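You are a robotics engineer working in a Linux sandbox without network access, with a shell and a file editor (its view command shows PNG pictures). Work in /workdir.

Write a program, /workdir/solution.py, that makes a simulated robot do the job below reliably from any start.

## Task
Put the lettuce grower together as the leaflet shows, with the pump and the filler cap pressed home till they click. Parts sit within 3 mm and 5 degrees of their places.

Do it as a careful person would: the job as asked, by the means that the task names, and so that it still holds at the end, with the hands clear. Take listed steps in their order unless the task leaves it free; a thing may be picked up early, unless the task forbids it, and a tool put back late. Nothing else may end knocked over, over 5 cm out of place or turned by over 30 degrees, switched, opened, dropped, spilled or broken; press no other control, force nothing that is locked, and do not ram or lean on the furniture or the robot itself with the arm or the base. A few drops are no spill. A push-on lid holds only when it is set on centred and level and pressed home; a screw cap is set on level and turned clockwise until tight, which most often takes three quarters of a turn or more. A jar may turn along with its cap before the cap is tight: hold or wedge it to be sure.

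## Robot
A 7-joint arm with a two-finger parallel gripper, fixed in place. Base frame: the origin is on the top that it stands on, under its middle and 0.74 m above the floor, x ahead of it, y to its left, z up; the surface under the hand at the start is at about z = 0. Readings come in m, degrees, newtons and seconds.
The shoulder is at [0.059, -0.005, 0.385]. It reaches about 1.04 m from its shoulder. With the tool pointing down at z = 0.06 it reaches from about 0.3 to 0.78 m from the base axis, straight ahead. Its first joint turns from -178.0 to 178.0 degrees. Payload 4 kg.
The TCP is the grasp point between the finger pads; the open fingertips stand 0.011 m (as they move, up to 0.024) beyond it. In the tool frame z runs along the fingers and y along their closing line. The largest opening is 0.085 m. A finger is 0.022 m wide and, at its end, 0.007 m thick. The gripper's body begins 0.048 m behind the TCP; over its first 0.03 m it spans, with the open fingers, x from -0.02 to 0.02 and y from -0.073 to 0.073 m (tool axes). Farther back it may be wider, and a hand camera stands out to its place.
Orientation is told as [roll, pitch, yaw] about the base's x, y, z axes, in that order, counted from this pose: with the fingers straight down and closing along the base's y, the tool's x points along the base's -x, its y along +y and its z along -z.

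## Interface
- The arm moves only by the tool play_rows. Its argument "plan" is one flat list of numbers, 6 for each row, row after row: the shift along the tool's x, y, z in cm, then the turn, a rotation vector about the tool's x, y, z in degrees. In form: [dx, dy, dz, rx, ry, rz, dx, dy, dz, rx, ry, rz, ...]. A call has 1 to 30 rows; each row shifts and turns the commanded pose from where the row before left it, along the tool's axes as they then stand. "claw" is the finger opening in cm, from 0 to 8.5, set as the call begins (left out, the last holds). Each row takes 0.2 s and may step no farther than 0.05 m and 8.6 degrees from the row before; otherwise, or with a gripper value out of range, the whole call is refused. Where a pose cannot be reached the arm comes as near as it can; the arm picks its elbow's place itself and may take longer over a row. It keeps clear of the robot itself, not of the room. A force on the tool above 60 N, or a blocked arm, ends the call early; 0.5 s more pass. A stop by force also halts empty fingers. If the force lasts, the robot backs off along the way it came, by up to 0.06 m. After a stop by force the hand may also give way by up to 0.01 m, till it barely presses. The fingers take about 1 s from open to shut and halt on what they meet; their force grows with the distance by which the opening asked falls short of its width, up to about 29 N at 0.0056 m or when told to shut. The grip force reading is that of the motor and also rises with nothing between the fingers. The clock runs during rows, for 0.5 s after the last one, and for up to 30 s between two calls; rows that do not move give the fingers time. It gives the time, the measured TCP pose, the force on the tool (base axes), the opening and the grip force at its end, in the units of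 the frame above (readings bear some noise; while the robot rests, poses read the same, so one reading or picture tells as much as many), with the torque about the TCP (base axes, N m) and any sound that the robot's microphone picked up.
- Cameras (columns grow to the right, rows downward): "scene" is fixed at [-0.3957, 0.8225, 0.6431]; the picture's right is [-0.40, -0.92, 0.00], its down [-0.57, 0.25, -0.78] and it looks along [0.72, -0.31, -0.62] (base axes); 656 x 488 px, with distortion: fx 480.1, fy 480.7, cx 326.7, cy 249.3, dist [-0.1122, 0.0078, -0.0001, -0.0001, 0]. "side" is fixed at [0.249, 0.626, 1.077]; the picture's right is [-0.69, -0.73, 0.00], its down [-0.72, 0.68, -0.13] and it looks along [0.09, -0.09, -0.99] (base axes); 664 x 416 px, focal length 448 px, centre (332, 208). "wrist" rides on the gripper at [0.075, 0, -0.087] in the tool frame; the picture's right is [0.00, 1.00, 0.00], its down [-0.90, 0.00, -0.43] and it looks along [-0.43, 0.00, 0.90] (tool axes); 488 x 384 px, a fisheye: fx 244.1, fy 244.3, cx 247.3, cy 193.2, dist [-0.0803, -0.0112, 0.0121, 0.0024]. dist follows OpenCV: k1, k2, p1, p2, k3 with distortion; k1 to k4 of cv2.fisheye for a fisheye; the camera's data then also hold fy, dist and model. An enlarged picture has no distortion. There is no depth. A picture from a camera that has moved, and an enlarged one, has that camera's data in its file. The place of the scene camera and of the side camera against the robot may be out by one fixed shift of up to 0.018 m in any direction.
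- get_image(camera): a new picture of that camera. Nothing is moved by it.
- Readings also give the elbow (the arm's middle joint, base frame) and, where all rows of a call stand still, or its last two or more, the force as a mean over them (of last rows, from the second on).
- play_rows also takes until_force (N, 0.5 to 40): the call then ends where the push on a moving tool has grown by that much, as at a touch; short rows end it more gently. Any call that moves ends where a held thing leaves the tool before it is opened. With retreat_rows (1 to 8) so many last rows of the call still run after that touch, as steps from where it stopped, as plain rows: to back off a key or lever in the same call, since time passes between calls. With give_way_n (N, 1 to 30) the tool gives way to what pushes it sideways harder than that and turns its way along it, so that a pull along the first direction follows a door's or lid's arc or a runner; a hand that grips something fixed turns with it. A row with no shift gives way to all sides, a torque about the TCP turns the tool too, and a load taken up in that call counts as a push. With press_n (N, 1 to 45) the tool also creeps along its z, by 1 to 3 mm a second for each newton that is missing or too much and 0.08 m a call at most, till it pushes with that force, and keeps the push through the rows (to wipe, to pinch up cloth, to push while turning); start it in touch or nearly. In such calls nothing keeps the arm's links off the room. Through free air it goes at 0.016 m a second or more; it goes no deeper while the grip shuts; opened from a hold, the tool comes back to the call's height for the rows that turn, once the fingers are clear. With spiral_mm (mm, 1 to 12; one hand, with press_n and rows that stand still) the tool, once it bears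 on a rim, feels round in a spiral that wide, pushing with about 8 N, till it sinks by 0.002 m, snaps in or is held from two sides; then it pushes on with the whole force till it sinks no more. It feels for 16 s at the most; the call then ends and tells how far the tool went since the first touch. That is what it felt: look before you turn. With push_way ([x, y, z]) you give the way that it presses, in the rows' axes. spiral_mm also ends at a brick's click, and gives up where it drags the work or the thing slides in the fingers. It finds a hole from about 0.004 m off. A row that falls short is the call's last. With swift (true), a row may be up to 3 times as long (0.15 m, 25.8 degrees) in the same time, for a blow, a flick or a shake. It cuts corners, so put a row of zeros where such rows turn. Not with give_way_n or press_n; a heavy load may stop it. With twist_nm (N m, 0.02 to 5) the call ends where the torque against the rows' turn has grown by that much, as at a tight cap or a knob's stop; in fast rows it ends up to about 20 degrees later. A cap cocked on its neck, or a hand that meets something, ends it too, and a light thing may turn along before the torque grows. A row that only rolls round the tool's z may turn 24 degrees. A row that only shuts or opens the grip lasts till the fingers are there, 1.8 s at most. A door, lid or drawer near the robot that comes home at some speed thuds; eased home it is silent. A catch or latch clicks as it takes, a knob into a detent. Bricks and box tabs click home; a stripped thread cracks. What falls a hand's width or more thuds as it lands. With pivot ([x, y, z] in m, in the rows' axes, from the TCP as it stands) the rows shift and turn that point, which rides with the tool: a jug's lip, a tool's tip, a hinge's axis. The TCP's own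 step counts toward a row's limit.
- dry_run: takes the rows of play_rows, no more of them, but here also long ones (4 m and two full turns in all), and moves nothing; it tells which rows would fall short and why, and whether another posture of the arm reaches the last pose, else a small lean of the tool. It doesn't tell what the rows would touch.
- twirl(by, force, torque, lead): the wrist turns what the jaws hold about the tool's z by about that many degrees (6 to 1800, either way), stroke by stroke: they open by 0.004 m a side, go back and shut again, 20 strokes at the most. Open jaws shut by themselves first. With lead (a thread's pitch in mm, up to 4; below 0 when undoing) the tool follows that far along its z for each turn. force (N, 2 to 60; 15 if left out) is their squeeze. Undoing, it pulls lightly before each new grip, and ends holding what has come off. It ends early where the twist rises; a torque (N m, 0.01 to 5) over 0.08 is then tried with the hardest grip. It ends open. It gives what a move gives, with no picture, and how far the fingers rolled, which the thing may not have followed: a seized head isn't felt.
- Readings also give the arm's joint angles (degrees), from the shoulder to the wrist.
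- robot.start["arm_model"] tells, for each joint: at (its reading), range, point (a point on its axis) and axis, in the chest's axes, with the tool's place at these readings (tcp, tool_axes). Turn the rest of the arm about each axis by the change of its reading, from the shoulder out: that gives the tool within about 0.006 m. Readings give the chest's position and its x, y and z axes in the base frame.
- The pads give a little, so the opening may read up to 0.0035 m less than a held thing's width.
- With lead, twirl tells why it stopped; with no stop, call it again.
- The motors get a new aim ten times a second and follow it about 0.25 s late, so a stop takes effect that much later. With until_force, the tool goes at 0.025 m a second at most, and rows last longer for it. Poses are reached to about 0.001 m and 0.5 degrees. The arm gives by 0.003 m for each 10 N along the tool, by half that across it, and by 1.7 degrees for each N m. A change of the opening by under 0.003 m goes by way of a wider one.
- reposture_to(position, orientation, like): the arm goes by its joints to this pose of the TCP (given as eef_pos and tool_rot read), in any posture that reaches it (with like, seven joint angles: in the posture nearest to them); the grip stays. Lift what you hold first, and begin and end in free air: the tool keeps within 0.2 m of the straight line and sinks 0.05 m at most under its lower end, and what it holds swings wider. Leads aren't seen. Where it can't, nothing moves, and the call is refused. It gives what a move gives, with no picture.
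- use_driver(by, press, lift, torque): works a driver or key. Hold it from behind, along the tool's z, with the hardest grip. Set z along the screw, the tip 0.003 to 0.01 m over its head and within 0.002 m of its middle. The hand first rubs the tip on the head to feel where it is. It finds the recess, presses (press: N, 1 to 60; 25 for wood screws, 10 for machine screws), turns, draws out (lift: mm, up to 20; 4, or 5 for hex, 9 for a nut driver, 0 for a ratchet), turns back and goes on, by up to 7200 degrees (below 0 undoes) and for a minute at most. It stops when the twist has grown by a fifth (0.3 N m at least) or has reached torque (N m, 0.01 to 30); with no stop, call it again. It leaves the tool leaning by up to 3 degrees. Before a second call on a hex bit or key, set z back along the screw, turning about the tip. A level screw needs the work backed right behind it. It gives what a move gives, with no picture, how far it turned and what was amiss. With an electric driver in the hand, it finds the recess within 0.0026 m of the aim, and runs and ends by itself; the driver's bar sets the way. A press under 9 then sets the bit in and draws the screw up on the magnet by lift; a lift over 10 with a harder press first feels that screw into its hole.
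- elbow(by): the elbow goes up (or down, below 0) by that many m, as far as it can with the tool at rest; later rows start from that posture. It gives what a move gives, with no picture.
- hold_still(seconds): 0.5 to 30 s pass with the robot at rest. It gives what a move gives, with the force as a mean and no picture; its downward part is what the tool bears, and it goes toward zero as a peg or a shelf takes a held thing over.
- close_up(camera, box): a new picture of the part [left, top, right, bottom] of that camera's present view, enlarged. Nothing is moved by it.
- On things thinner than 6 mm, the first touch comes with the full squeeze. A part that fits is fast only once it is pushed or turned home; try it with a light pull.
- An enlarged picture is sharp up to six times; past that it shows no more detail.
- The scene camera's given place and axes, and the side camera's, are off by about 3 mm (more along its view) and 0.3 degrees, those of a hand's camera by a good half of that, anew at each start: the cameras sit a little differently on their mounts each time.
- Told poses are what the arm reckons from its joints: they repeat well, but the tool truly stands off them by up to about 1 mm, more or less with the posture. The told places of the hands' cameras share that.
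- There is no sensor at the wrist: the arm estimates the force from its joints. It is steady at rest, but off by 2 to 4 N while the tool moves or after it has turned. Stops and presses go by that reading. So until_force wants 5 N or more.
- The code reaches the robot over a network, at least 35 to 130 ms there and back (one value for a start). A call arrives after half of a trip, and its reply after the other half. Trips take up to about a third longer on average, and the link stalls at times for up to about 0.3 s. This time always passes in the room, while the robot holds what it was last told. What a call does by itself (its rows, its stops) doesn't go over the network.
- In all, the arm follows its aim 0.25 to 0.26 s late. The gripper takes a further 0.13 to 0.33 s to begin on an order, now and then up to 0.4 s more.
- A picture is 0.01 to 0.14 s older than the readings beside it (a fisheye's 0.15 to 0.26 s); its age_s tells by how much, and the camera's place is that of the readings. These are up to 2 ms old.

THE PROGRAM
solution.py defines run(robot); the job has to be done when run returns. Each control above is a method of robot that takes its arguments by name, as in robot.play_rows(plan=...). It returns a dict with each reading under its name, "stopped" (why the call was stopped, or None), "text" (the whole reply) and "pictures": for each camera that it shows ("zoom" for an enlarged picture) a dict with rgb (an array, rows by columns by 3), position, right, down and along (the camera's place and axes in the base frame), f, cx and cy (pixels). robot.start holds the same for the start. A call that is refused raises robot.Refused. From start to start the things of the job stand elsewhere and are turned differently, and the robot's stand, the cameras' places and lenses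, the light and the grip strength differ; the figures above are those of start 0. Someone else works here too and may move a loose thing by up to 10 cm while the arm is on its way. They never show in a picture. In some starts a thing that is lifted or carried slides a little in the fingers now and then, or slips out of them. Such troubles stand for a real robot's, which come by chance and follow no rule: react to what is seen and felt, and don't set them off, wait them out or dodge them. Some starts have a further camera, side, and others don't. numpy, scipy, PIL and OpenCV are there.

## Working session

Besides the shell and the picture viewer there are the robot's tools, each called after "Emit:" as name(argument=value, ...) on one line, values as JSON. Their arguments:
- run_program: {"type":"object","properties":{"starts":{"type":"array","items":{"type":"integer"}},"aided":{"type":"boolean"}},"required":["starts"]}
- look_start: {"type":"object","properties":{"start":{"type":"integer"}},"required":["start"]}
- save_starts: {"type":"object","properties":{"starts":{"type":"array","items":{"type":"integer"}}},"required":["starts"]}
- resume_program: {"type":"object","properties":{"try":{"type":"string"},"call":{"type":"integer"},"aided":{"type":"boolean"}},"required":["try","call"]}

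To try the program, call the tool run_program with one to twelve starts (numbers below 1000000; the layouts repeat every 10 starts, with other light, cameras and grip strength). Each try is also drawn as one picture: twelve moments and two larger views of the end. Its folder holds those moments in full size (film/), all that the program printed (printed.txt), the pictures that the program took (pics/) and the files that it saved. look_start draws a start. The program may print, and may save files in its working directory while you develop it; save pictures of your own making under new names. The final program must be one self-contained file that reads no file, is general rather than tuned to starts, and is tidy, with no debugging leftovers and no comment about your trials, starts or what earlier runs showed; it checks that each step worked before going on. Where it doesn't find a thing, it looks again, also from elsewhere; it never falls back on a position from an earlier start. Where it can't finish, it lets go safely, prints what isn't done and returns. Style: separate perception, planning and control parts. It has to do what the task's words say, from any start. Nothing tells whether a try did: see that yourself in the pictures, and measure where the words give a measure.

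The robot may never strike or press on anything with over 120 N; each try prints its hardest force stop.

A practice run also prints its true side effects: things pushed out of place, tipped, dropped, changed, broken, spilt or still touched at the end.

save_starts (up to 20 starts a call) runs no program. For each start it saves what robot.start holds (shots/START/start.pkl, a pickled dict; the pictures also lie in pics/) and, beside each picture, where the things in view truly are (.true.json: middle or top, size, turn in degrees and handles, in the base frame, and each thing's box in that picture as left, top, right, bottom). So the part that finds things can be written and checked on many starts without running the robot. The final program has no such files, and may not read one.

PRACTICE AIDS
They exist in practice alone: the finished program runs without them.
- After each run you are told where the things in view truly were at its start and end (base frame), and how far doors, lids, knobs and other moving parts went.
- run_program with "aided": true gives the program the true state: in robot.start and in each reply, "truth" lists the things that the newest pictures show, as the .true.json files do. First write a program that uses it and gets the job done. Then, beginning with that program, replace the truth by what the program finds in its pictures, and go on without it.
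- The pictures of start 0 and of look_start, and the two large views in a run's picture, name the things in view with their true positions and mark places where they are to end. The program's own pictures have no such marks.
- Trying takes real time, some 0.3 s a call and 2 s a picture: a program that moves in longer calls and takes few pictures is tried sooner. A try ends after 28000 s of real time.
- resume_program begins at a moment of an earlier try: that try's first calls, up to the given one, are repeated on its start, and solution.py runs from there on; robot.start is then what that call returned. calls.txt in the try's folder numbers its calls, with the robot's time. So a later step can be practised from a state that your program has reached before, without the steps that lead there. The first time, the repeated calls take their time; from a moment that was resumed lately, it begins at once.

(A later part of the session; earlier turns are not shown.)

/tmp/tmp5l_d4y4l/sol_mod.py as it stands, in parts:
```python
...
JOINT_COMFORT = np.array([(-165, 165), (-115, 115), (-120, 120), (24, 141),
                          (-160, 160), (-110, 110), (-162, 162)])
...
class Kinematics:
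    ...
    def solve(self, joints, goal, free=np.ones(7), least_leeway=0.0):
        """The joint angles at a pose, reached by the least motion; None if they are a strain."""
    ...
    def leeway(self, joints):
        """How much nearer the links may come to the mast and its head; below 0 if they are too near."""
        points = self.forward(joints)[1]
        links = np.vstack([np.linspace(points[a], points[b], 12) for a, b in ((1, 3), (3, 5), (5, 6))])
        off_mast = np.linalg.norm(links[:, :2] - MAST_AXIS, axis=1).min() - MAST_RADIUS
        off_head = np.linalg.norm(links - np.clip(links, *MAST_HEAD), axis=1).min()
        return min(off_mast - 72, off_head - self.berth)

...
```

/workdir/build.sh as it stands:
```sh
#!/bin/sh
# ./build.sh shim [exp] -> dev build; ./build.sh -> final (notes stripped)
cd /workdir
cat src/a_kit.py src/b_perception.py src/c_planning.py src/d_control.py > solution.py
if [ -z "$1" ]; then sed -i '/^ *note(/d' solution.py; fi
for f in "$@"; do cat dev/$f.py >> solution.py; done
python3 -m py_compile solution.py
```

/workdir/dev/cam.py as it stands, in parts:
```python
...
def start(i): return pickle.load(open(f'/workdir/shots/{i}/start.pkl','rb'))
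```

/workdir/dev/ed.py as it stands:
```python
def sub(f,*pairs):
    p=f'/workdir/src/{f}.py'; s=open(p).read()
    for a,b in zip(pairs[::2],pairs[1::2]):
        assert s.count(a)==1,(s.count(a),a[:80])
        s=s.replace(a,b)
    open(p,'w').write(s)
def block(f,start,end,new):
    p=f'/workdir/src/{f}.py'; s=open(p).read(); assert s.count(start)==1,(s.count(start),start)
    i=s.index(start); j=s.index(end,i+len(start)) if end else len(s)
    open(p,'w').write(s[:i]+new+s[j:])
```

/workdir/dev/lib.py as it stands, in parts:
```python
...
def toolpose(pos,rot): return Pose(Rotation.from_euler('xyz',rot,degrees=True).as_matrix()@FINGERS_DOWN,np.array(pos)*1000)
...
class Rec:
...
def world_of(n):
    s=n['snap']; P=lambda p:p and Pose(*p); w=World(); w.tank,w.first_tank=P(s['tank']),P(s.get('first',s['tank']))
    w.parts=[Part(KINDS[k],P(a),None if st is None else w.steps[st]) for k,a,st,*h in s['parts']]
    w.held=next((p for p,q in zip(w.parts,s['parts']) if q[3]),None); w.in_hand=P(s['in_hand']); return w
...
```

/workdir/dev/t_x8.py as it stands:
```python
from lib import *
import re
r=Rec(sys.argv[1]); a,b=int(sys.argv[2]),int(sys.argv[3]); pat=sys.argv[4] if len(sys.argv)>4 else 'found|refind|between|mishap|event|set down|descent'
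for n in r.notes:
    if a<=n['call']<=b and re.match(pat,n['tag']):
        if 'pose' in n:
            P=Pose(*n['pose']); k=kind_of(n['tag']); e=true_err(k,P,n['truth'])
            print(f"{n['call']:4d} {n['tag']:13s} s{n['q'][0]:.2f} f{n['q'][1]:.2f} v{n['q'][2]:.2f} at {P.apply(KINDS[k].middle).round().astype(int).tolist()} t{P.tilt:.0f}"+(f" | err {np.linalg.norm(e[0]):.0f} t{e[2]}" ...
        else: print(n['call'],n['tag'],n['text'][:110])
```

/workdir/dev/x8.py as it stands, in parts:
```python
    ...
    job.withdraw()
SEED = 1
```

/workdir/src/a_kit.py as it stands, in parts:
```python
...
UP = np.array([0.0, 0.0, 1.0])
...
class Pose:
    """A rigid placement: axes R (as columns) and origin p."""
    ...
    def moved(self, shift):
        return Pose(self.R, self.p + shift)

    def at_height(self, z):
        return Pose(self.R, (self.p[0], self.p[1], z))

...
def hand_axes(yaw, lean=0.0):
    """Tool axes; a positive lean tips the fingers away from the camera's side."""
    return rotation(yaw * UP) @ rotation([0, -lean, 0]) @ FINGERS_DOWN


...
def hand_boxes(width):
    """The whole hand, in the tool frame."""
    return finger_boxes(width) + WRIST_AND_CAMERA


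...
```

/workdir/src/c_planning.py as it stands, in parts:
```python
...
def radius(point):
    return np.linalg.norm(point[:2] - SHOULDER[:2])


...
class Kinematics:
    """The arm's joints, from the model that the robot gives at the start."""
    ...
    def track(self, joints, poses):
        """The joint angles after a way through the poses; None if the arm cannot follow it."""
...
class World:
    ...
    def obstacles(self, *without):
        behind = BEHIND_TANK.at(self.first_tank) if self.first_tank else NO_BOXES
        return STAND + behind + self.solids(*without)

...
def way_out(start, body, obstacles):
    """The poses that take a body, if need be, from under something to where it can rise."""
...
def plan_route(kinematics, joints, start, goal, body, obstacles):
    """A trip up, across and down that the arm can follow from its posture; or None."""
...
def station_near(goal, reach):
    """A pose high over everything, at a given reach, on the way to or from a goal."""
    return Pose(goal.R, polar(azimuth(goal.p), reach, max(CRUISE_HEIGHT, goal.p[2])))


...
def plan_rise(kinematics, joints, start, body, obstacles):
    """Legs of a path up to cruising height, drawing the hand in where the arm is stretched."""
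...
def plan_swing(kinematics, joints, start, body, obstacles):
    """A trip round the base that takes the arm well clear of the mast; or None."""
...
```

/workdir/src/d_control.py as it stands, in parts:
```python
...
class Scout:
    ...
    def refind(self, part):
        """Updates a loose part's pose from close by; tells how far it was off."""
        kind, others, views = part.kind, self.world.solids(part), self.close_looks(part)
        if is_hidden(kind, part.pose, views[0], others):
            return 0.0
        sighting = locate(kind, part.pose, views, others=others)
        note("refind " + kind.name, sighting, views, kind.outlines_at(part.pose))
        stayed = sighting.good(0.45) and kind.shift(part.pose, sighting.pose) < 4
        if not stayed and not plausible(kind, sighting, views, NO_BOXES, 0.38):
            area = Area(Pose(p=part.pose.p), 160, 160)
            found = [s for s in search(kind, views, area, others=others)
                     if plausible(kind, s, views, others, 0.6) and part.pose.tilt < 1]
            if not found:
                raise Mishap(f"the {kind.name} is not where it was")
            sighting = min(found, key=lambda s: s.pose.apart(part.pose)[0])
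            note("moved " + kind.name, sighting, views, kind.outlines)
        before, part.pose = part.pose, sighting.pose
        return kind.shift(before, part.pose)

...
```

```bash
cd /workdir/dev; python3 calls.py 069_start12 108 130 j 2>&1 | cut -c1-260; python3 t_x8.py 069_start12 80 125; sed -n 1,170p ../src/d_control.py
```

```text
108 play 1  [110.4 577.4  40. ] [0.0, 49.5, -89.8] F [-2.6, -0.7, 0.0] w72.0 [ 74  67 -10 120   4 -56  13]  
109 get_image
110 play 1 {'claw': 0.0} [110.4 577.4  40.1] [0.0, 49.5, -89.8] F [-1.9, 0.0, 0.1] w47.3 [ 74  67 -10 120   4 -56  13]  
111 play 24  [ 74.  454.1 137. ] [0.0, -40.3, -89.7] F [0.5, 1.6, 1.8] w47.3 [90 68  5 55 -2 98  4]  
112 play 13 {'until_force': 12} [ 73.9 453.9  76.6] [0.0, -40.3, -89.7] F [0.2, 1.0, 0.8] w47.3 [90 74  4 54 -2 93  3]  
113 play 1  [ 73.9 454.   76.9] [0.0, -40.3, -89.7] F [0.3, 1.3, 0.9] w47.3 [90 74  4 54 -2 93  3]  
114 play 7 {'until_force': 7} [ 74.1 453.5  55.3] [0.0, -40.3, -89.7] F [-1.6, -1.3, -0.5] w47.3 [90 76  4 53 -2 92  3]  
115 play 13 {'until_force': 6} [ 74.  453.7  45.7] [0.0, -40.3, -89.7] F [0.1, -1.0, 1.2] w47.3 [90 77  4 52 -2 91  3]  stopped in row 11: the force on the tool chan
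116 play 1 {'claw': 5.53} [ 74.  453.7  45.6] [0.0, -40.3, -89.7] F [0.0, -1.0, 0.3] w56.1 [90 77  4 52 -2 91  3]  
117 play 4  [ 74.2 454.1 105.9] [0.0, -40.3, -89.7] F [1.8, 0.3, 0.0] w56.1 [90 71  4 54 -2 95  3]  
118 play 9  [ 75.4 465.8 304.5] [0.0, -39.5, -89.7] F [1.7, 0.5, -1.1] w56.1 [ 91  58   7  45  -3 117   5]  
119 get_image
120 get_image
121 play 6  [ 75.  466.2 309.6] [-0.3, -39.1, -89.6] F [0.1, 0.1, -0.3] w56.1 [ 91  57   6  45  -3 118   5]  
122 get_image
123 get_image
124 play 7  [ 75.7 467.3 314.6] [-0.2, -38.3, -90.0] F [1.4, 0.1, 0.5] w56.1 [ 91  56   6  45  -3 117   4]  
125 get_image
126 get_image
127 play 7  [ 75.3 468.  320.1] [0.2, -37.7, -90.2] F [1.8, 0.5, -0.1] w56.1 [ 91  56   7  45  -3 117   4]  
128 get_image
129 get_image
  97 found dome    s0.90 f0.89 v1.00 at [111, 588, 30] t180 | err 1 t180
 104 refind dome   s0.83 f0.79 v1.00 at [111, 588, 30] t180 | err 1 t180
 110 between dome  s0.69 f0.62 v1.00 at [110, 589, 30] t180 | err 1 t180
116 set down -1.0 [0.1, -1.0, 1.2]
119 mishap the arm stopped short: None
122 mishap the arm stopped short: None
125 mishap the arm stopped short: None

# =============================================================================
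# Control
# =============================================================================

class Arm:
    """Moves the arm and the fingers, and keeps the robot's latest readings."""

    def __init__(self, robot):
        self.robot = robot
        self.kinematics = Kinematics(robot.start)
        self.reply = robot.start
        self.aim = self.tool
        self.clicked = False

    @property
    def tool(self):
        turn = Rotation.from_euler("xyz", self.reply["tool_rot"], degrees=True).as_matrix()
        return Pose(turn @ FINGERS_DOWN, 1000 * np.array(self.reply["eef_pos"]))

    @property
    def width(self):
        return 1000 * self.reply["width"]

    @property
    def joints(self):
        return np.array(self.reply["joint angles"])

    def play(self, rows, width=None, **options):
        """Plays rows; tells whether all of them ran."""
        if width is not None:
            options["claw"] = float(np.clip(width, 0, MAX_OPENING)) / 10
        for first in range(0, len(rows), 30):
            plan = [round(float(value), 5) for row in rows[first:first + 30] for value in row]
            self.reply = self.robot.play_rows(plan=plan, **options)
            self.clicked |= any(word in str(self.reply.get("heard")) for word in ("snap", "click"))
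            if self.reply["stopped"]:
                self.kinematics.berth += 12 * ("robot's body" in self.reply["stopped"])
                self.aim = self.tool
                return False
        return True

    def rows_to(self, goal, step):
        shift, turn = goal.p - self.aim.p, rotation_vector(self.aim.R.T @ goal.R)
        count = int(np.ceil(max(np.linalg.norm(shift) / step, np.linalg.norm(turn) / 8.4) - 1e-3))
        rows = [[*(shift @ self.aim.R @ rotation(turn * i / count) / (10 * count)), *(turn / count)]
                for i in range(count)]
        self.aim = goal
        return rows

    def follow(self, legs, step=45.0, **options):
        """Passes through the poses of each leg, with a short rest after each leg."""
        rows = []
        for leg in legs:
            moves = [row for pose in leg for row in self.rows_to(pose, step)]
            rows += moves + [[0] * 6] * bool(moves)
        return self.play(rows + [[0] * 6], **options)

    def settle(self, goal):
        """Brings the tool to a near pose as exactly as it can."""
        for _ in range(3):
            self.aim = self.tool
            distance, angle = self.aim.apart(goal)
            if distance < 0.35 and angle < 0.25:
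                break
            if not self.follow([[goal]], step=20):
                return False
        return True

    def feel_to(self, goal, force, step=2.0):
        """Creeps to a pose; tells whether it got there without meeting anything."""
        return self.play(self.rows_to(goal, step) + [[0] * 6], until_force=force)

    def feel_round(self):
        """Feels in a spiral for the hole whose rim the held part stands on."""
        self.play([[0] * 6] * 3, press_n=9, spiral_mm=4, push_way=(-self.aim.R[2]).tolist())
        self.aim = self.tool

    def rest(self):
        self.play([[0] * 6])

    def set_fingers(self, width):
        self.play([[0] * 6], width)

    def reposture(self, goal, joints):
        """Goes to a pose by the joints; tells whether the robot found a way."""
        angles = Rotation.from_matrix(goal.R @ FINGERS_DOWN).as_euler("xyz", degrees=True)
        try:
            self.reply = self.robot.reposture_to(position=(goal.p / 1000).tolist(),
                                                 orientation=angles.tolist(), like=joints.tolist())
        except self.robot.Refused:
            return False
        self.rest()
        self.aim = self.tool
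        return True


class Eye:
    """Takes pictures with the wrist camera."""

    def __init__(self, arm):
        self.arm = arm
        self.mount = np.zeros(6)

    def view_of(self, picture):
        return View(picture, self.arm.tool, self.arm.width, self.mount)

    def look(self):
        return self.view_of(self.arm.robot.get_image(camera="wrist")["pictures"]["wrist"])

    def zoom(self, view, points):
        """An enlarged picture of the points and what lies round them."""
        pixels, size = view.project(points), np.array(view.rgb.shape[1::-1])
        half = np.clip(0.6 * np.ptp(pixels, axis=0).max() + 8, 40, 150)
        centre = np.clip((pixels.min(0) + pixels.max(0)) / 2, half, size - half)
        box = [int(value) for value in (*(centre - half), *(centre + half))]
        return self.view_of(self.arm.robot.close_up(camera="wrist", box=box)["pictures"]["zoom"])


class Pilot:
    """Takes the hand, and what it holds, safely from place to place."""

    def __init__(self, arm, world):
        self.arm, self.world = arm, world

    def body(self):
        if self.world.held:
            return laden_hand(self.world.held.kind, self.world.in_hand, self.arm.width)
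        return hand_boxes(self.arm.width)

    def has_lost_hold(self):
        return bool(self.world.held) and self.arm.width < 4

    def check_hold(self):
        if self.has_lost_hold():
            raise Mishap(f"the {self.world.held.kind.name} has left the fingers")

    def follow(self, legs, **options):
        arrived = self.arm.follow(legs, step=30 if self.world.held else 45, **options)
        self.check_hold()
        if not arrived or self.arm.tool.apart(legs[-1][-1])[0] > 12:
            self.arm.aim = self.arm.tool
            raise Mishap(f"the arm stopped short: {self.arm.reply['stopped']}")

    def lift_to(self, z):
        self.follow([[self.arm.tool.at_height(z)]])

    def rise(self):
        arm = self.arm
        if arm.aim.p[2] < CRUISE_HEIGHT - 5:
            self.follow(plan_rise(arm.kinematics, arm.joints, arm.aim, self.body(),
                                  self.world.obstacles()))

    def shun_mast(self):
        arm = self.arm
        trip = arm.kinematics.leeway(arm.joints) < 0 and plan_swing(
            arm.kinematics, arm.joints, arm.aim, self.body(), self.world.obstacles())
        if trip:
            self.take(trip)

    def fly_to(self, goal, joints, splits=2):
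        """Goes by the joints, high over everything, to a pose at cruising height or above."""
        arm = self.arm
        self.rise()
        if not arm.reposture(goal, joints):
            halfway = (arm.joints + joints) / 2
            stop = arm.kinematics.forward(halfway)[0]
            stop = stop.at_height(max(stop.p[2], CRUISE_HEIGHT))
            if not splits:
                raise Mishap("the arm finds no way to change its posture")
```

View /workdir/runs/069_start12/film.png

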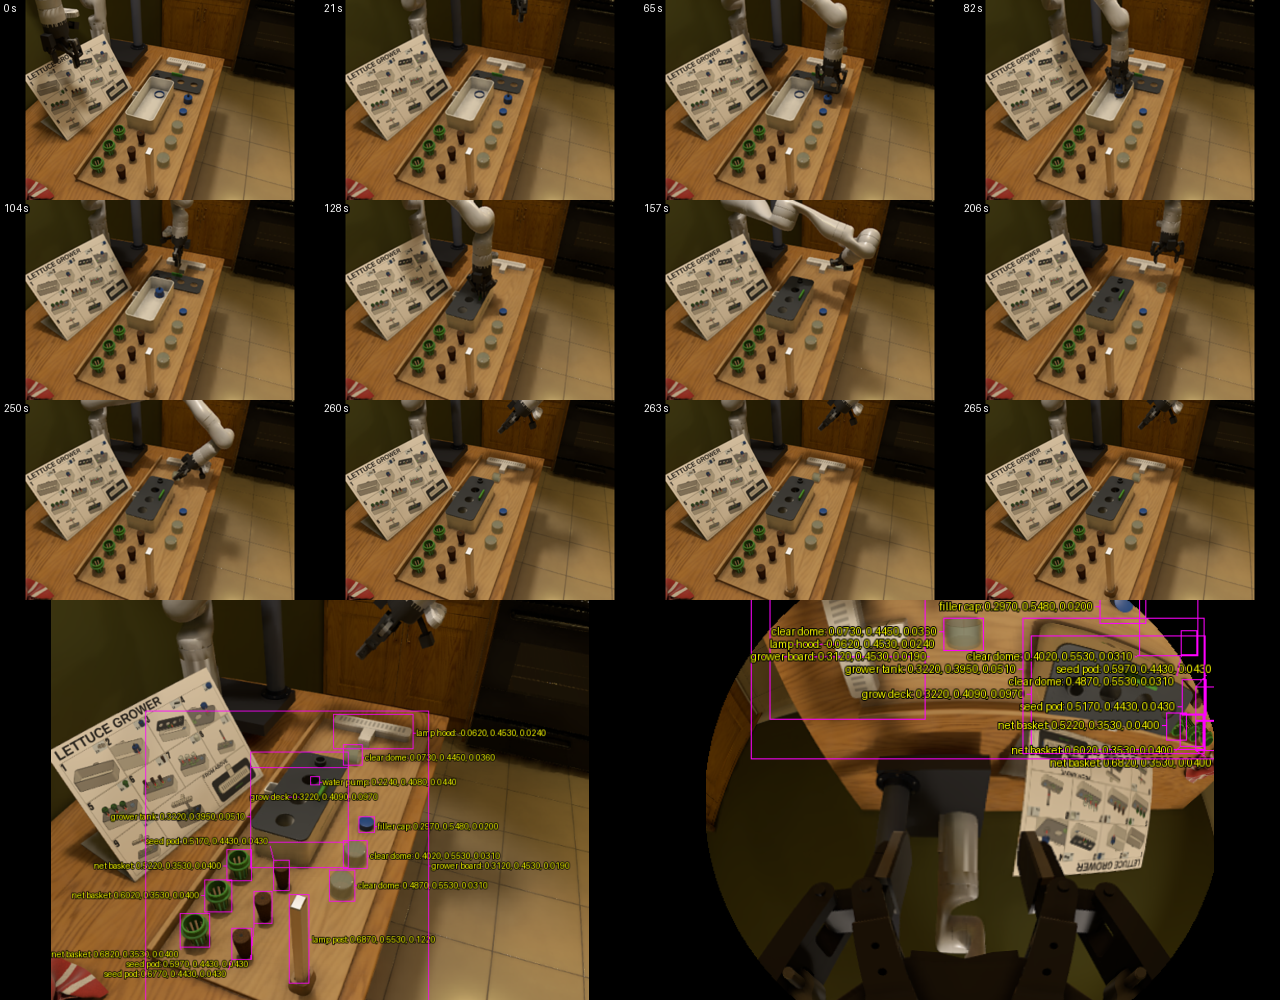

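```bash
cd /workdir; sed -n 1,135p src/c_planning.py; grep -n "^def plan_rise" -B45 -A100 src/c_planning.py
```

```text
# =============================================================================
# Planning
# =============================================================================

class Mishap(Exception):
    """A step did not go as planned and has to be tried again."""


class Blocked(Mishap):
    """The hand met something where nothing was known to be."""


SHOULDER = np.array([60.0, 0.0, 385.0])
JOINT_COMFORT = np.array([(-165, 165), (-115, 115), (-120, 120), (24, 141),
                          (-160, 160), (-110, 110), (-162, 162)])
SWIVELS = (-20, -45, 5, -70, 30)    # angles of the third joint, which swings the elbow aside
CRUISE_HEIGHT = 350.0
CROSSING_HEIGHT = 100.0             # nothing that the hand carries crosses the board lower than this

# Spots in the board's frame from over which the camera sees the whole board, and the table round it.
BOARD_SIGHTS = ((-340, 85), (-290, -125), (-10, -45), (270, -15))
TABLE_SIGHTS = ((-480, 0), (-300, 230), (-150, -170), (0, 200), (150, -170), (440, -100))


def azimuth(point):
    return bearing(point - SHOULDER)


def radius(point):
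    return np.linalg.norm(point[:2] - SHOULDER[:2])


def wrist_reach(tool):
    """How far the wrist is from the shoulder at a pose of the tool."""
    return np.linalg.norm(tool.p - 310 * tool.R[:, 2] - SHOULDER)


def polar(angle, distance, z):
    return np.array([SHOULDER[0] + distance * np.cos(np.radians(angle)),
                     SHOULDER[1] + distance * np.sin(np.radians(angle)), z])


def steps_between(start, goal):
    """Evenly spaced poses after start, up to goal."""
    shift, turn = goal.p - start.p, rotation_vector(start.R.T @ goal.R)
    count = int(np.ceil(max(np.linalg.norm(shift) / 30, np.linalg.norm(turn) / 10)))
    return [Pose(start.R @ rotation(turn * i / count), start.p + shift * i / count)
            for i in range(1, count + 1)]


class Kinematics:
    """The arm's joints, from the model that the robot gives at the start."""

    def __init__(self, start):
        model = start["arm_model"]
        chest = Pose(np.transpose(start["chest axes"]), 1000 * np.array(start["chest position"]))
        self.home = np.array(model["at"])
        self.points = chest.apply(1000 * np.array(model["point"]))
        self.axes = unit(np.array(model["axis"]) @ chest.R.T)
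        self.tool = chest @ Pose(Rotation.from_matrix(np.transpose(model["tool_axes"])).as_matrix(),
                                 1000 * np.array(model["tcp"]))
        self.berth = 128.0      # how far the links keep from the head on top of the mast

    def forward(self, joints):
        """The tool's pose and each joint's point and axis."""
        R, p, points, axes = np.eye(3), np.zeros(3), [], []
        for point, axis, turn in zip(self.points, self.axes,
                                     rotation(self.axes * (joints - self.home)[:, None])):
            points.append(R @ point + p)
            axes.append(R @ axis)
            R, p = R @ turn, p + R @ (point - turn @ point)
        return Pose(R, p) @ self.tool, np.array(points), np.array(axes)

    def solve(self, joints, goal, free=np.ones(7), least_leeway=0.0):
        """The joint angles at a pose, reached by the least motion; None if they are a strain."""
        if wrist_reach(goal) > 730:
            return None
        for _ in range(30):
            tool, points, axes = self.forward(joints)
            error = np.append(goal.p - tool.p, 300 * np.radians(rotation_vector(goal.R @ tool.R.T)))
            if np.linalg.norm(error) < 1.5:
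                easy = ((joints > JOINT_COMFORT[:, 0]) & (joints < JOINT_COMFORT[:, 1])).all()
                return joints if easy and self.leeway(joints) > least_leeway else None
            jacobian = np.vstack([np.cross(axes, tool.p - points).T, 300 * axes.T]) * free
            step = jacobian.T @ np.linalg.solve(jacobian @ jacobian.T + 30 * np.eye(6), error)
            joints = wrap(joints + np.degrees(step) * min(1, 0.4 / np.abs(step).max()))
        return None

    def leeway(self, joints):
        """How much nearer the links may come to the mast and its head; below 0 if they are too near."""
        points = self.forward(joints)[1]
        links = np.vstack([np.linspace(points[a], points[b], 12) for a, b in ((1, 3), (3, 5), (5, 6))])
        off_mast = np.linalg.norm(links[:, :2] - MAST_AXIS, axis=1).min() - MAST_RADIUS
        off_head = np.linalg.norm(links - np.clip(links, *MAST_HEAD), axis=1).min()
        return min(off_mast - 72, off_head - self.berth)

    def posture(self, goal, swivel):
        """Joint angles for a pose, with the elbow up and the third joint at swivel."""
        seed = [azimuth(goal.p) + 0.6 * swivel, 35, swivel, 90, 0, 55,
                wrap(180 + goal.yaw - azimuth(goal.p) + 0.4 * swivel)]
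        return self.solve(np.array(seed), goal, free=np.arange(7) != 2)

    def track(self, joints, poses):
        """The joint angles after a way through the poses; None if the arm cannot follow it."""
        least = min(0, self.leeway(joints) - 2)
        for pose in itertools.chain(*map(steps_between, poses, poses[1:])):
            previous, joints = joints, self.solve(joints, pose, least_leeway=least)
            if joints is None or np.abs(joints - previous).max() > 22:
                return None
        return joints


@dataclass(eq=False)
class Part:
    """A part of the kit and where it was last seen."""
    kind: Kind
    pose: Pose
    step: "Step" = None     # the step that it has been fitted in
    clicked: bool = False


@dataclass(eq=False)
class Step:
    """A step of the leaflet: a kind of part and its seat in the tank's frame."""
    kind: Kind
    seat: Pose


def leaflet_steps():
    steps = [(PUMP, (98, 0, 8)), (DECK, (0, 0, 70)), (CAP, (105, 0, 82))]
    for kind, z in ((BASKET, 42), (POD, 46), (DOME, 85)):
        steps += [(kind, (x, 0, z)) for x in HOLES]
    steps += [(POST, (0, SOCKET_Y, 20)), (HOOD, (0, 0, 219))]
    return [Step(kind, Pose(p=place)) for kind, place in steps]
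566-
567-
568-def first_doable(kinematics, world, part, candidates, joints, start, width):
569-    """The first of the handlings that the arm can go through, with a trip to it; or None."""
570-    for handling in itertools.islice(candidates, 16):
571-        hover = handling.pick.moved(hover_height(part.kind) * UP)
572-        body = hand_boxes(max(width, handling.grip.opening))
573-        for trip in trips(kinematics, joints, start, hover, body, world.obstacles()):
574-            if can_carry(kinematics, world, part, handling, trip.end_joints):
575-                return handling, trip
576-    return None
577-
578-
579-def plan_fetch(kinematics, world, part, seat, joints, start, width):
580-    """How to fit a part; failing that, how to stand it or lay it more handily; or None.
581-
582-    Without a seat the part is only to be stood out of the way.
583-    """
584-    def options(tool):
585-        yield ways_to_fit(world, part, seat, tool) if seat else []
586-        yield ways_to_stand(world, part, tool)
587-        yield ways_to_lay(world, part, tool)
588-
589-    def leads_on(handling):
590-        rest = handling.rest
591-        stands = part.kind.stands(rest)
592-        if handling.fits or stands and not seat:
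593-            return True
594-        key = (*rest.apply(part.kind.middle).round(-1), *rest.R[:, 2].round(1))
595-        if key not in verdicts and len(verdicts) < 25:
596-            before, part.pose = part.pose, rest
597-            verdicts[key] = any(any(within_reach(kinematics, part.kind, ways[:60]))
598-                                for ways in itertools.islice(options(handling.place), 2 - stands))
599-            part.pose = before
600-        return verdicts.get(key)
601-
602-    for ways in options(start):
603-        verdicts = {}
604-        ways = filter(leads_on, within_reach(kinematics, part.kind, ways))
605-        plan = first_doable(kinematics, world, part, ways, joints, start, width)
606-        if plan:
607-            return plan
608-    return None
609-
610-
611:def plan_rise(kinematics, joints, start, body, obstacles):
612-    """Legs of a path up to cruising height, drawing the hand in where the arm is stretched."""
613-    for reach in (np.clip(radius(start.p), 380, 600), 470):
614-        trip = plan_route(kinematics, joints, start, station_near(start, reach), body, obstacles)
615-        if trip:
616-            return trip.legs
617-    exits = way_out(start, body, obstacles)
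618-    return [[pose] for pose in (*exits[1:], exits[-1].moved(90 * UP), station_near(start, 470))]
619-
620-
621-def plan_swing(kinematics, joints, start, body, obstacles):
622-    """A trip round the base that takes the arm well clear of the mast; or None."""
623-    for turn in sorted(range(-50, 51, 10), key=abs):
624-        goal = start.nudged(Pose(p=SHOULDER), (0, 0, 0, 0, 0, turn))
625-        trip = plan_route(kinematics, joints, start, goal, body, obstacles)
626-        if trip and kinematics.leeway(trip.end_joints) > 10:
627-            return trip
628-    return None
629-
630-
631-def in_fingers(seen, grip):
632-    """A part's pose in the tool once the pads have squared and centred it, from its pose before."""
633-    planned = grip.pose.inverse()
634-    pinch = grip.pose.apply(fingertip(grip.width) * UP)
635-    return planned.moved((seen.apply(pinch) - planned.apply(pinch)) * (1, 0, 1))
636-
637-
638-def as_it_settles(kind, seat):
639-    """A part's pose in its seat once it is let go: the hood sags a little on its post."""
640-    if kind is HOOD:
641-        return seat.nudged(seat @ Pose(p=(0, SOCKET_Y, 0)), (0, 0, 0, 3.5, 0, 0))
642-    return seat
643-
644-
645-def seated_tool(kind, seat, grip, yaw):
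646-    """The tool's pose, with about this yaw, at which a part held by this grip is in its seat."""
647-    if not kind.period:
648-        return seat @ Pose.level(0, 0, 0, yaw - (seat @ grip).yaw) @ grip
649-    return min((pose @ grip for pose in seatings(kind, seat, grip)),
650-               key=lambda tool: abs(wrap(tool.yaw - yaw)))
651-
652-
653-def sidestep(tool, distance):
654-    """A pose beside the tool, on the side where the arm is neither folded up nor stretched out."""
655-    return min((tool.moved(side * distance * tool.R[:, 1]) for side in (-1, 1)),
656-               key=lambda pose: abs(wrist_reach(pose) - 520))
657-
658-
659-def viewpoint(target, yaw, height):
660-    """A pose, fingers down, from which the wrist camera has a target in mid-picture."""
661-    axes = hand_axes(yaw)
662-    ahead = 0.3 * (height - CAMERA_IN_HAND[2] - target[2]) - CAMERA_IN_HAND[0]
663-    return Pose(axes, np.append(target[:2], height) + ahead * axes[:, 0])
664-
```

```bash
cd /workdir; grep -n "^def way_out" -B3 -A110 src/c_planning.py
```

```text
484-            for t in np.linspace(0, 1, count + 1)]
485-
486-
487:def way_out(start, body, obstacles):
488-    """The poses that take a body, if need be, from under something to where it can rise."""
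489-    above = obstacles.centre[:, 2] - obstacles.half[:, 2] > body.at(start).lowest() + 25
490-    roofs = Boxes(obstacles.R[above], obstacles.centre[above], obstacles.half[above])
491-
492-    def headroom(pose):
493-        return min(body.at(pose.moved(rise * UP)).gap(roofs, 12) for rise in range(15, 121, 15))
494-
495-    if headroom(start) > min(3, body.at(start).gap(roofs, 12) - 1):
496-        return [start]
497-    lifted = start.moved(8 * UP)
498-    for distance, angle in itertools.product(range(20, 161, 15), range(0, 360, 30)):
499-        way = rotation(angle * UP)[:, 0]
500-        if headroom(lifted.moved(distance * way)) >= 10 and all(
501-                body.at(lifted.moved(step * way)).gap(obstacles, 12) > 2
502-                for step in range(10, distance + 1, 10)):
503-            return [start, lifted, lifted.moved(distance * way)]
504-    return [start]
505-
506-
507-def crossing(start, goal, turn, heights, body, obstacles):
508-    """The lowest clear curve from over start to over goal; None if there is none."""
509-    for z in heights:
510-        poses = arc(start.at_height(max(z, start.p[2])), goal.at_height(max(z, goal.p[2])), turn)
511-        if all(body.at(pose).lowest() > CROSSING_HEIGHT and body.at(pose).gap(obstacles, 15) >= 12
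512-               for pose in poses):
513-            return poses
514-    return None
515-
516-
517-@dataclass
518-class Trip:
519-    """The legs of a path and, if the posture has to change first, where and to what."""
520-    legs: list
521-    end_joints: np.ndarray
522-    station: Pose = None
523-    station_joints: np.ndarray = None
524-
525-
526-def plan_route(kinematics, joints, start, goal, body, obstacles):
527-    """A trip up, across and down that the arm can follow from its posture; or None."""
528-    exits = way_out(start, body, obstacles)
529-    sweep_angle = wrap(azimuth(goal.p) - azimuth(start.p))
530-    turn = wrap(joints[6] + goal.yaw - start.yaw - sweep_angle) - joints[6] + sweep_angle
531-    for floor in sorted({goal.p[2], min(start.p[2], goal.p[2])}, reverse=True):
532-        poses = crossing(exits[-1], goal, turn, np.arange(floor, 520, 12), body, obstacles)
533-        end_joints = poses and kinematics.track(joints, [*exits, *poses, goal])
534-        if end_joints is not None:
535-            return Trip([[pose] for pose in exits[1:]] + [poses[:1], poses[1:], [goal]], end_joints)
536-    return None
537-
538-
539-def station_near(goal, reach):
540-    """A pose high over everything, at a given reach, on the way to or from a goal."""
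541-    return Pose(goal.R, polar(azimuth(goal.p), reach, max(CRUISE_HEIGHT, goal.p[2])))
542-
543-
544-def trips(kinematics, joints, start, goal, body, obstacles):
545-    """Clear ways to a goal: directly, then by way of stations where the posture is changed."""
546-    direct = plan_route(kinematics, joints, start, goal, body, obstacles)
547-    if direct:
548-        yield direct
549-    for reach, swivel in itertools.product((np.clip(radius(goal.p), 380, 560), 470), SWIVELS):
550-        station = station_near(goal, reach)
551-        posture = kinematics.posture(station, swivel)
552-        trip = posture is not None and plan_route(kinematics, posture, station, goal, body, obstacles)
553-        if trip:
554-            yield Trip(trip.legs, trip.end_joints, station, posture)
555-
556-
557-def can_carry(kinematics, world, part, handling, joints):
558-    """Whether the arm, from its posture over a part, can take it and bring it to its place."""
559-    kind, pick, place = part.kind, handling.pick, handling.place
560-    over_place = place.moved(aiming_height(kind) * UP)
561-    joints = kinematics.track(joints, [pick.moved(hover_height(kind) * UP), pick])
562-    carry = joints is not None and plan_route(
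563-        kinematics, joints, pick, over_place,
564-        laden_hand(kind, handling.grip.pose.inverse(), handling.grip.width), world.obstacles(part))
565-    return bool(carry) and kinematics.track(carry.end_joints, [over_place, place]) is not None
566-
567-
568-def first_doable(kinematics, world, part, candidates, joints, start, width):
569-    """The first of the handlings that the arm can go through, with a trip to it; or None."""
570-    for handling in itertools.islice(candidates, 16):
571-        hover = handling.pick.moved(hover_height(part.kind) * UP)
572-        body = hand_boxes(max(width, handling.grip.opening))
573-        for trip in trips(kinematics, joints, start, hover, body, world.obstacles()):
574-            if can_carry(kinematics, world, part, handling, trip.end_joints):
575-                return handling, trip
576-    return None
577-
578-
579-def plan_fetch(kinematics, world, part, seat, joints, start, width):
580-    """How to fit a part; failing that, how to stand it or lay it more handily; or None.
581-
582-    Without a seat the part is only to be stood out of the way.
583-    """
584-    def options(tool):
585-        yield ways_to_fit(world, part, seat, tool) if seat else []
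586-        yield ways_to_stand(world, part, tool)
587-        yield ways_to_lay(world, part, tool)
588-
589-    def leads_on(handling):
590-        rest = handling.rest
591-        stands = part.kind.stands(rest)
592-        if handling.fits or stands and not seat:
593-            return True
594-        key = (*rest.apply(part.kind.middle).round(-1), *rest.R[:, 2].round(1))
595-        if key not in verdicts and len(verdicts) < 25:
596-            before, part.pose = part.pose, rest
597-            verdicts[key] = any(any(within_reach(kinematics, part.kind, ways[:60]))
```

```bash
cd /workdir/dev; grep -n "def yaw" -A6 ../src/a_kit.py; grep -n "^def hand_axes" -A6 ../src/a_kit.py; grep -n "^def arc" -A14 ../src/c_planning.py; python3 - <<'E'
from ed import *
block('c_planning','def plan_rise(','def plan_swing(','''def plan_rise(kinematics, joints, start, body, obstacles):
    """Legs of a path up to cruising height, drawing the hand in or righting it where it must."""
    righted = Pose(hand_axes(start.yaw), start.p)
    for pose, reach in itertools.product((start, righted), (np.clip(radius(start.p), 380, 600), 470)):
        trip = plan_route(kinematics, joints, start, station_near(pose, reach), body, obstacles)
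        if trip:
            return trip.legs
    exits = way_out(start, body, obstacles)
    lifted = exits[-1].moved(np.clip(260 - start.p[2], 0, 90) * UP)
    return [[pose] for pose in (*exits[1:], lifted, station_near(righted, 470))]


''')
E
cat > t_rise.py <<'E'
from lib import *
r=Rec('069_start12'); K=Kinematics(r.d['start'])
n=[n for n in r.notes if n['tag']=='mishap'][0]; w=world_of(n)
for c in (117,118,127):
    q=r.calls[c][2]; T=toolpose(q['eef_pos'],q['tool_rot']); J=np.array(q['joint angles'])
    legs=plan_rise(K,J,T,hand_boxes(56),w.obstacles())
    print(c,T.p,[[(p.p.round().tolist(),round(p.tilt),round(p.yaw)) for p in l] for l in legs],K.track(J,[T,*[p for l in legs for p in l]]))
E
python3 t_rise.py
```

```text
86:    def yaw(self):
87-        return np.degrees(np.arctan2(-self.R[0, 1], self.R[1, 1]))
88-
89-    @property
90-    def tilt(self):
91-        return np.degrees(np.arccos(np.clip(self.R[2, 2], -1, 1)))
92-
94:def hand_axes(yaw, lean=0.0):
95-    """Tool axes; a positive lean tips the fingers away from the camera's side."""
96-    return rotation(yaw * UP) @ rotation([0, -lean, 0]) @ FINGERS_DOWN
97-
98-
99-def tipped(heading, tilt):
100-    """The axes of a part whose top is tipped towards a heading."""
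475:def arc(start, goal, turn):
476-    """Poses from start to goal on a curve round the robot, with the tool turning by turn."""
477-    sweep_angle = wrap(azimuth(goal.p) - azimuth(start.p))
478-    rest = rotation_vector(start.R.T @ rotation(-turn * UP) @ goal.R)
479-    count = int(max(1, np.linalg.norm(goal.p - start.p) / 25, abs(turn) / 8, np.linalg.norm(rest) / 6))
480-    return [Pose(rotation(t * turn * UP) @ start.R @ rotation(t * rest),
481-                 polar(azimuth(start.p) + t * sweep_angle,
482-                       (1 - t) * radius(start.p) + t * radius(goal.p),
483-                       (1 - t) * start.p[2] + t * goal.p[2]))
484-            for t in np.linspace(0, 1, count + 1)]
485-
486-
487-def way_out(start, body, obstacles):
488-    """The poses that take a body, if need be, from under something to where it can rise."""
489-    above = obstacles.centre[:, 2] - obstacles.half[:, 2] > body.at(start).lowest() + 25
117 [ 74.2 454.1 105.9] [[([74.0, 454.0, 196.0], 140, -90)], [([75.0, 470.0, 350.0], 180, -90)]] None
118 [ 75.4 465.8 304.5] [[([75.0, 466.0, 304.0], 140, -90)], [([76.0, 470.0, 350.0], 180, -90)]] None
127 [ 75.3 468.  320.1] [[([75.0, 468.0, 320.0], 142, -90)], [([75.0, 470.0, 350.0], 180, -90)]] None
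```

```bash
cd /workdir/dev; cat >> t_rise.py <<'E'
q=r.calls[117][2]; T=toolpose(q['eef_pos'],q['tool_rot']); J=np.array(q['joint angles'])
old=JOINT_COMFORT.copy(); JOINT_COMFORT[:]=(-180,180)
legs=plan_rise(K,J,T,hand_boxes(56),w.obstacles()); JOINT_COMFORT[:]=(-180,180)
R=Pose(hand_axes(T.yaw),T.p)
for path in ([T,T.at_height(196),station_near(R,470)],[T,station_near(R,470)],[T,station_near(R,560)]):
  j=J
  print()
  for p in itertools.chain(*map(steps_between,path,path[1:])):
    j=K.solve(j,p,least_leeway=-999); print(p.p.round(),round(p.tilt),j.round(),round(K.leeway(j)))
E
python3 t_rise.py | tail -32; grep -n "MAST" ../src/a_kit.py
```

```text
127 [ 75.3 468.  320.1] [[([75.0, 468.0, 320.0], 142, -90)], [([75.0, 470.0, 350.0], 180, -90)]] None

[ 74. 454. 128.] 140 [90. 69.  4. 55. -2. 97.  3.] 16
[ 74. 454. 151.] 140 [90. 67.  4. 55. -1. 99.  3.] 16
[ 74. 454. 173.] 140 [ 90.  65.   4.  55.  -1. 101.   3.] 16
[ 74. 454. 196.] 140 [ 90.  63.   4.  55.  -1. 103.   3.] 16
[ 74. 457. 222.] 146 [90. 56.  3. 61. -1. 97.  3.] 17
[ 74. 459. 247.] 153 [90. 49.  3. 68. -1. 91.  3.] 16
[ 74. 462. 273.] 160 [90. 42.  3. 73. -1. 85.  3.] 16
[ 75. 465. 299.] 167 [90. 36.  3. 78. -1. 80.  3.] 3
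[ 75. 467. 324.] 173 [90. 30.  3. 82. -1. 75.  3.] -17
[ 75. 470. 350.] 180 [90. 24.  3. 86. -1. 70.  3.] -29

[ 74. 456. 133.] 144 [90. 65.  3. 61. -2. 91.  3.] 16
[ 74. 458. 160.] 149 [90. 59.  3. 66. -1. 87.  3.] 17
[ 74. 459. 187.] 153 [90. 53.  3. 71. -1. 83.  3.] 16
[ 74. 461. 214.] 158 [90. 48.  3. 74. -1. 80.  3.] 16
[ 74. 463. 242.] 162 [90. 43.  3. 78. -1. 78.  3.] 16
[ 75. 465. 269.] 167 [90. 38.  3. 80. -1. 75.  3.] 12
[ 75. 466. 296.] 171 [90. 33.  3. 83. -1. 73.  3.] -9
[ 75. 468. 323.] 176 [90. 29.  3. 84. -1. 72.  3.] -21
[ 75. 470. 350.] 180 [90. 24.  3. 86. -1. 70.  3.] -29

[ 75. 466. 133.] 144 [90. 66.  3. 58. -2. 92.  3.] 16
[ 75. 478. 160.] 149 [90. 61.  3. 60. -2. 90.  3.] 16
[ 75. 489. 187.] 153 [90. 57.  3. 62. -2. 88.  3.] 17
[ 76. 501. 214.] 158 [90. 53.  3. 63. -2. 86.  3.] 17
[ 76. 513. 242.] 162 [90. 49.  3. 64. -2. 85.  3.] 17
[ 76. 525. 269.] 167 [90. 46.  3. 65. -2. 83.  3.] 17
[ 77. 536. 296.] 171 [90. 42.  3. 65. -2. 82.  3.] 17
[ 77. 548. 323.] 176 [90. 39.  3. 65. -2. 80.  3.] 17
[ 78. 560. 350.] 180 [90. 37.  3. 65. -2. 79.  4.] 7
171:MAST_AXIS, MAST_RADIUS = np.array([-55.0, 175.0]), 32.0
172:MAST_HEAD = np.array([(-15.0, 130.0, 825.0), (-15.0, 220.0, 825.0)])    # the ends of its middle line
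```

```bash
cd /workdir/dev; python3 - <<'E'
from ed import *
block('c_planning','def plan_rise(','def plan_swing(','''def plan_rise(kinematics, joints, start, body, obstacles):
    """Legs of a path up to cruising height, drawing the hand in or righting it where it must."""
    righted, reaches = Pose(hand_axes(start.yaw), start.p), (np.clip(radius(start.p), 380, 600), 470, 560)
    for pose, reach in itertools.product((start, righted), reaches):
        trip = plan_route(kinematics, joints, start, station_near(pose, reach), body, obstacles)
        if trip:
            return trip.legs
    exits = way_out(start, body, obstacles)
    lifted = exits[-1].moved(np.clip(260 - start.p[2], 0, 90) * UP)
    return [[pose] for pose in (*exits[1:], lifted, station_near(righted, 560))]


''')
E
python3 t_rise.py | head -3; cd ..; sed -i 's/^SEED = 1/SEED = 1/' dev/x8.py; ./build.sh shim x8; python3 dev/t_x8.py 069_start30127 100 290 2>&1 | head -50
```

```text
117 [ 74.2 454.1 105.9] [[([74.0, 454.0, 130.0], 140, -90)], [([75.0, 466.0, 154.0], 144, -90), ([75.0, 478.0, 179.0], 149, -90), ([75.0, 489.0, 203.0], 153, -90), ([76.0, 501.0, 228.0], 158, -90), ([76.0, 513.0, 252.0], 162, -90), ([76.0, 525.0, 277.0], 167, -90), ([77.0, 536.0, 301.0], 171, -90), ([77.0, 548.0, 326.0], 176, -90), ([78.0, 560.0, 350.0], 180, -90)], [([78.0, 560.0, 350.0], 180, -90)]] [89.6 36.6  3.1 64.9 -1.9 78.6  3.5]
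118 [ 75.4 465.8 304.5] [[([75.0, 466.0, 304.0], 140, -90)], [([79.0, 560.0, 350.0], 180, -90)]] [91.1 36.7  6.2 64.9 -3.8 78.6  4.9]
127 [ 75.3 468.  320.1] [[([75.0, 468.0, 320.0], 142, -90)], [([78.0, 560.0, 350.0], 180, -90)]] [91.1 36.7  6.2 64.9 -3.7 78.6  4.5]
 102 refind dome   s0.54 f0.54 v1.00 at [267, 378, 30] t180 | err 1 t180
 108 between dome  s0.45 f0.33 v1.00 at [268, 377, 30] t180 | err 2 t180
114 set down -1.2 [0.3, 0.3, 0.6]
 120 found dome    s0.79 f0.56 v1.00 at [240, 410, 36] t90 | err 1 t90
 125 refind dome   s0.80 f0.57 v1.00 at [240, 412, 36] t90 | err 1 t90
 131 between dome  s0.62 f0.43 v1.00 at [241, 413, 36] t90 | err 2 t90
133 event play_rows heard=None stopped=stopped in row 7: the held thing left the tool; the commanded pose is now the mea
133 mishap the dome has left the fingers
 148 found dome    s0.78 f0.74 v1.00 at [217, 406, 30] t180 | err 1 t180
 152 refind dome   s0.52 f0.49 v1.00 at [218, 408, 30] t180 | err 2 t180
 158 between dome  s0.33 f0.18 v1.00 at [220, 408, 30] t180 | err 4 t180
158 descent None
 163 refind dome   s0.52 f0.49 v1.00 at [218, 408, 30] t180 | err 2 t180
174 set down -1.3 [-0.9, -0.6, 1.5]
 180 found dome    s0.78 f0.62 v1.00 at [240, 409, 36] t90 | err 1 t90
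 185 refind dome   s0.88 f0.70 v1.00 at [240, 410, 36] t90 | err 1 t90
 191 between dome  s0.74 f0.56 v1.00 at [240, 411, 36] t90 | err 2 t90
197 set down -0.7 [-0.1, 0.5, 1.9]
 203 found dome    s0.53 f0.51 v1.00 at [237, 409, 31] t0 | err 1 t0
 207 refind dome   s0.68 f0.69 v1.00 at [237, 409, 31] t0 | err 1 t0
 213 between dome  s0.15 f0.13 v0.98 at [247, 415, 31] t0 | err 88 t0
213 descent None
 216 refind dome   s0.11 f0.05 v1.00 at [247, 419, 31] t0 | err 89 t0
 218 refind dome   s0.70 f0.67 v1.00 at [164, 385, 31] t0 | err 1 t0
 224 between dome  s0.69 f0.60 v1.00 at [164, 385, 31] t0 | err 1 t0
232 set down 0.1 [-0.8, 0.1, 0.2]
 238 refind dome   s0.68 f0.67 v1.00 at [237, 408, 31] t0 | err 0 t0
 244 between dome  s0.74 f0.72 v1.00 at [236, 409, 31] t0 | err 1 t0
 264 found dome    s0.68 f0.59 v1.00 at [145, 366, 30] t180 | err 2 t180
 268 refind dome   s0.45 f0.40 v1.00 at [146, 368, 30] t180 | err 2 t180
268 mishap the dome is not where it was
 278 found dome    s0.67 f0.60 v1.00 at [145, 365, 30] t180 | err 2 t180
 285 refind dome   s0.50 f0.47 v1.00 at [146, 368, 30] t180 | err 2 t180
```

```bash
cd /workdir; sed -i 's/stayed = sighting.good(0.45)/stayed = sighting.good(0.4)/' src/d_control.py; sed -i 's/^TIPPED = .*/TIPPED = [DOME, POD, BASKET, DOME]/' dev/x8.py; ./build.sh shim x8
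```

```text
(no output)
```

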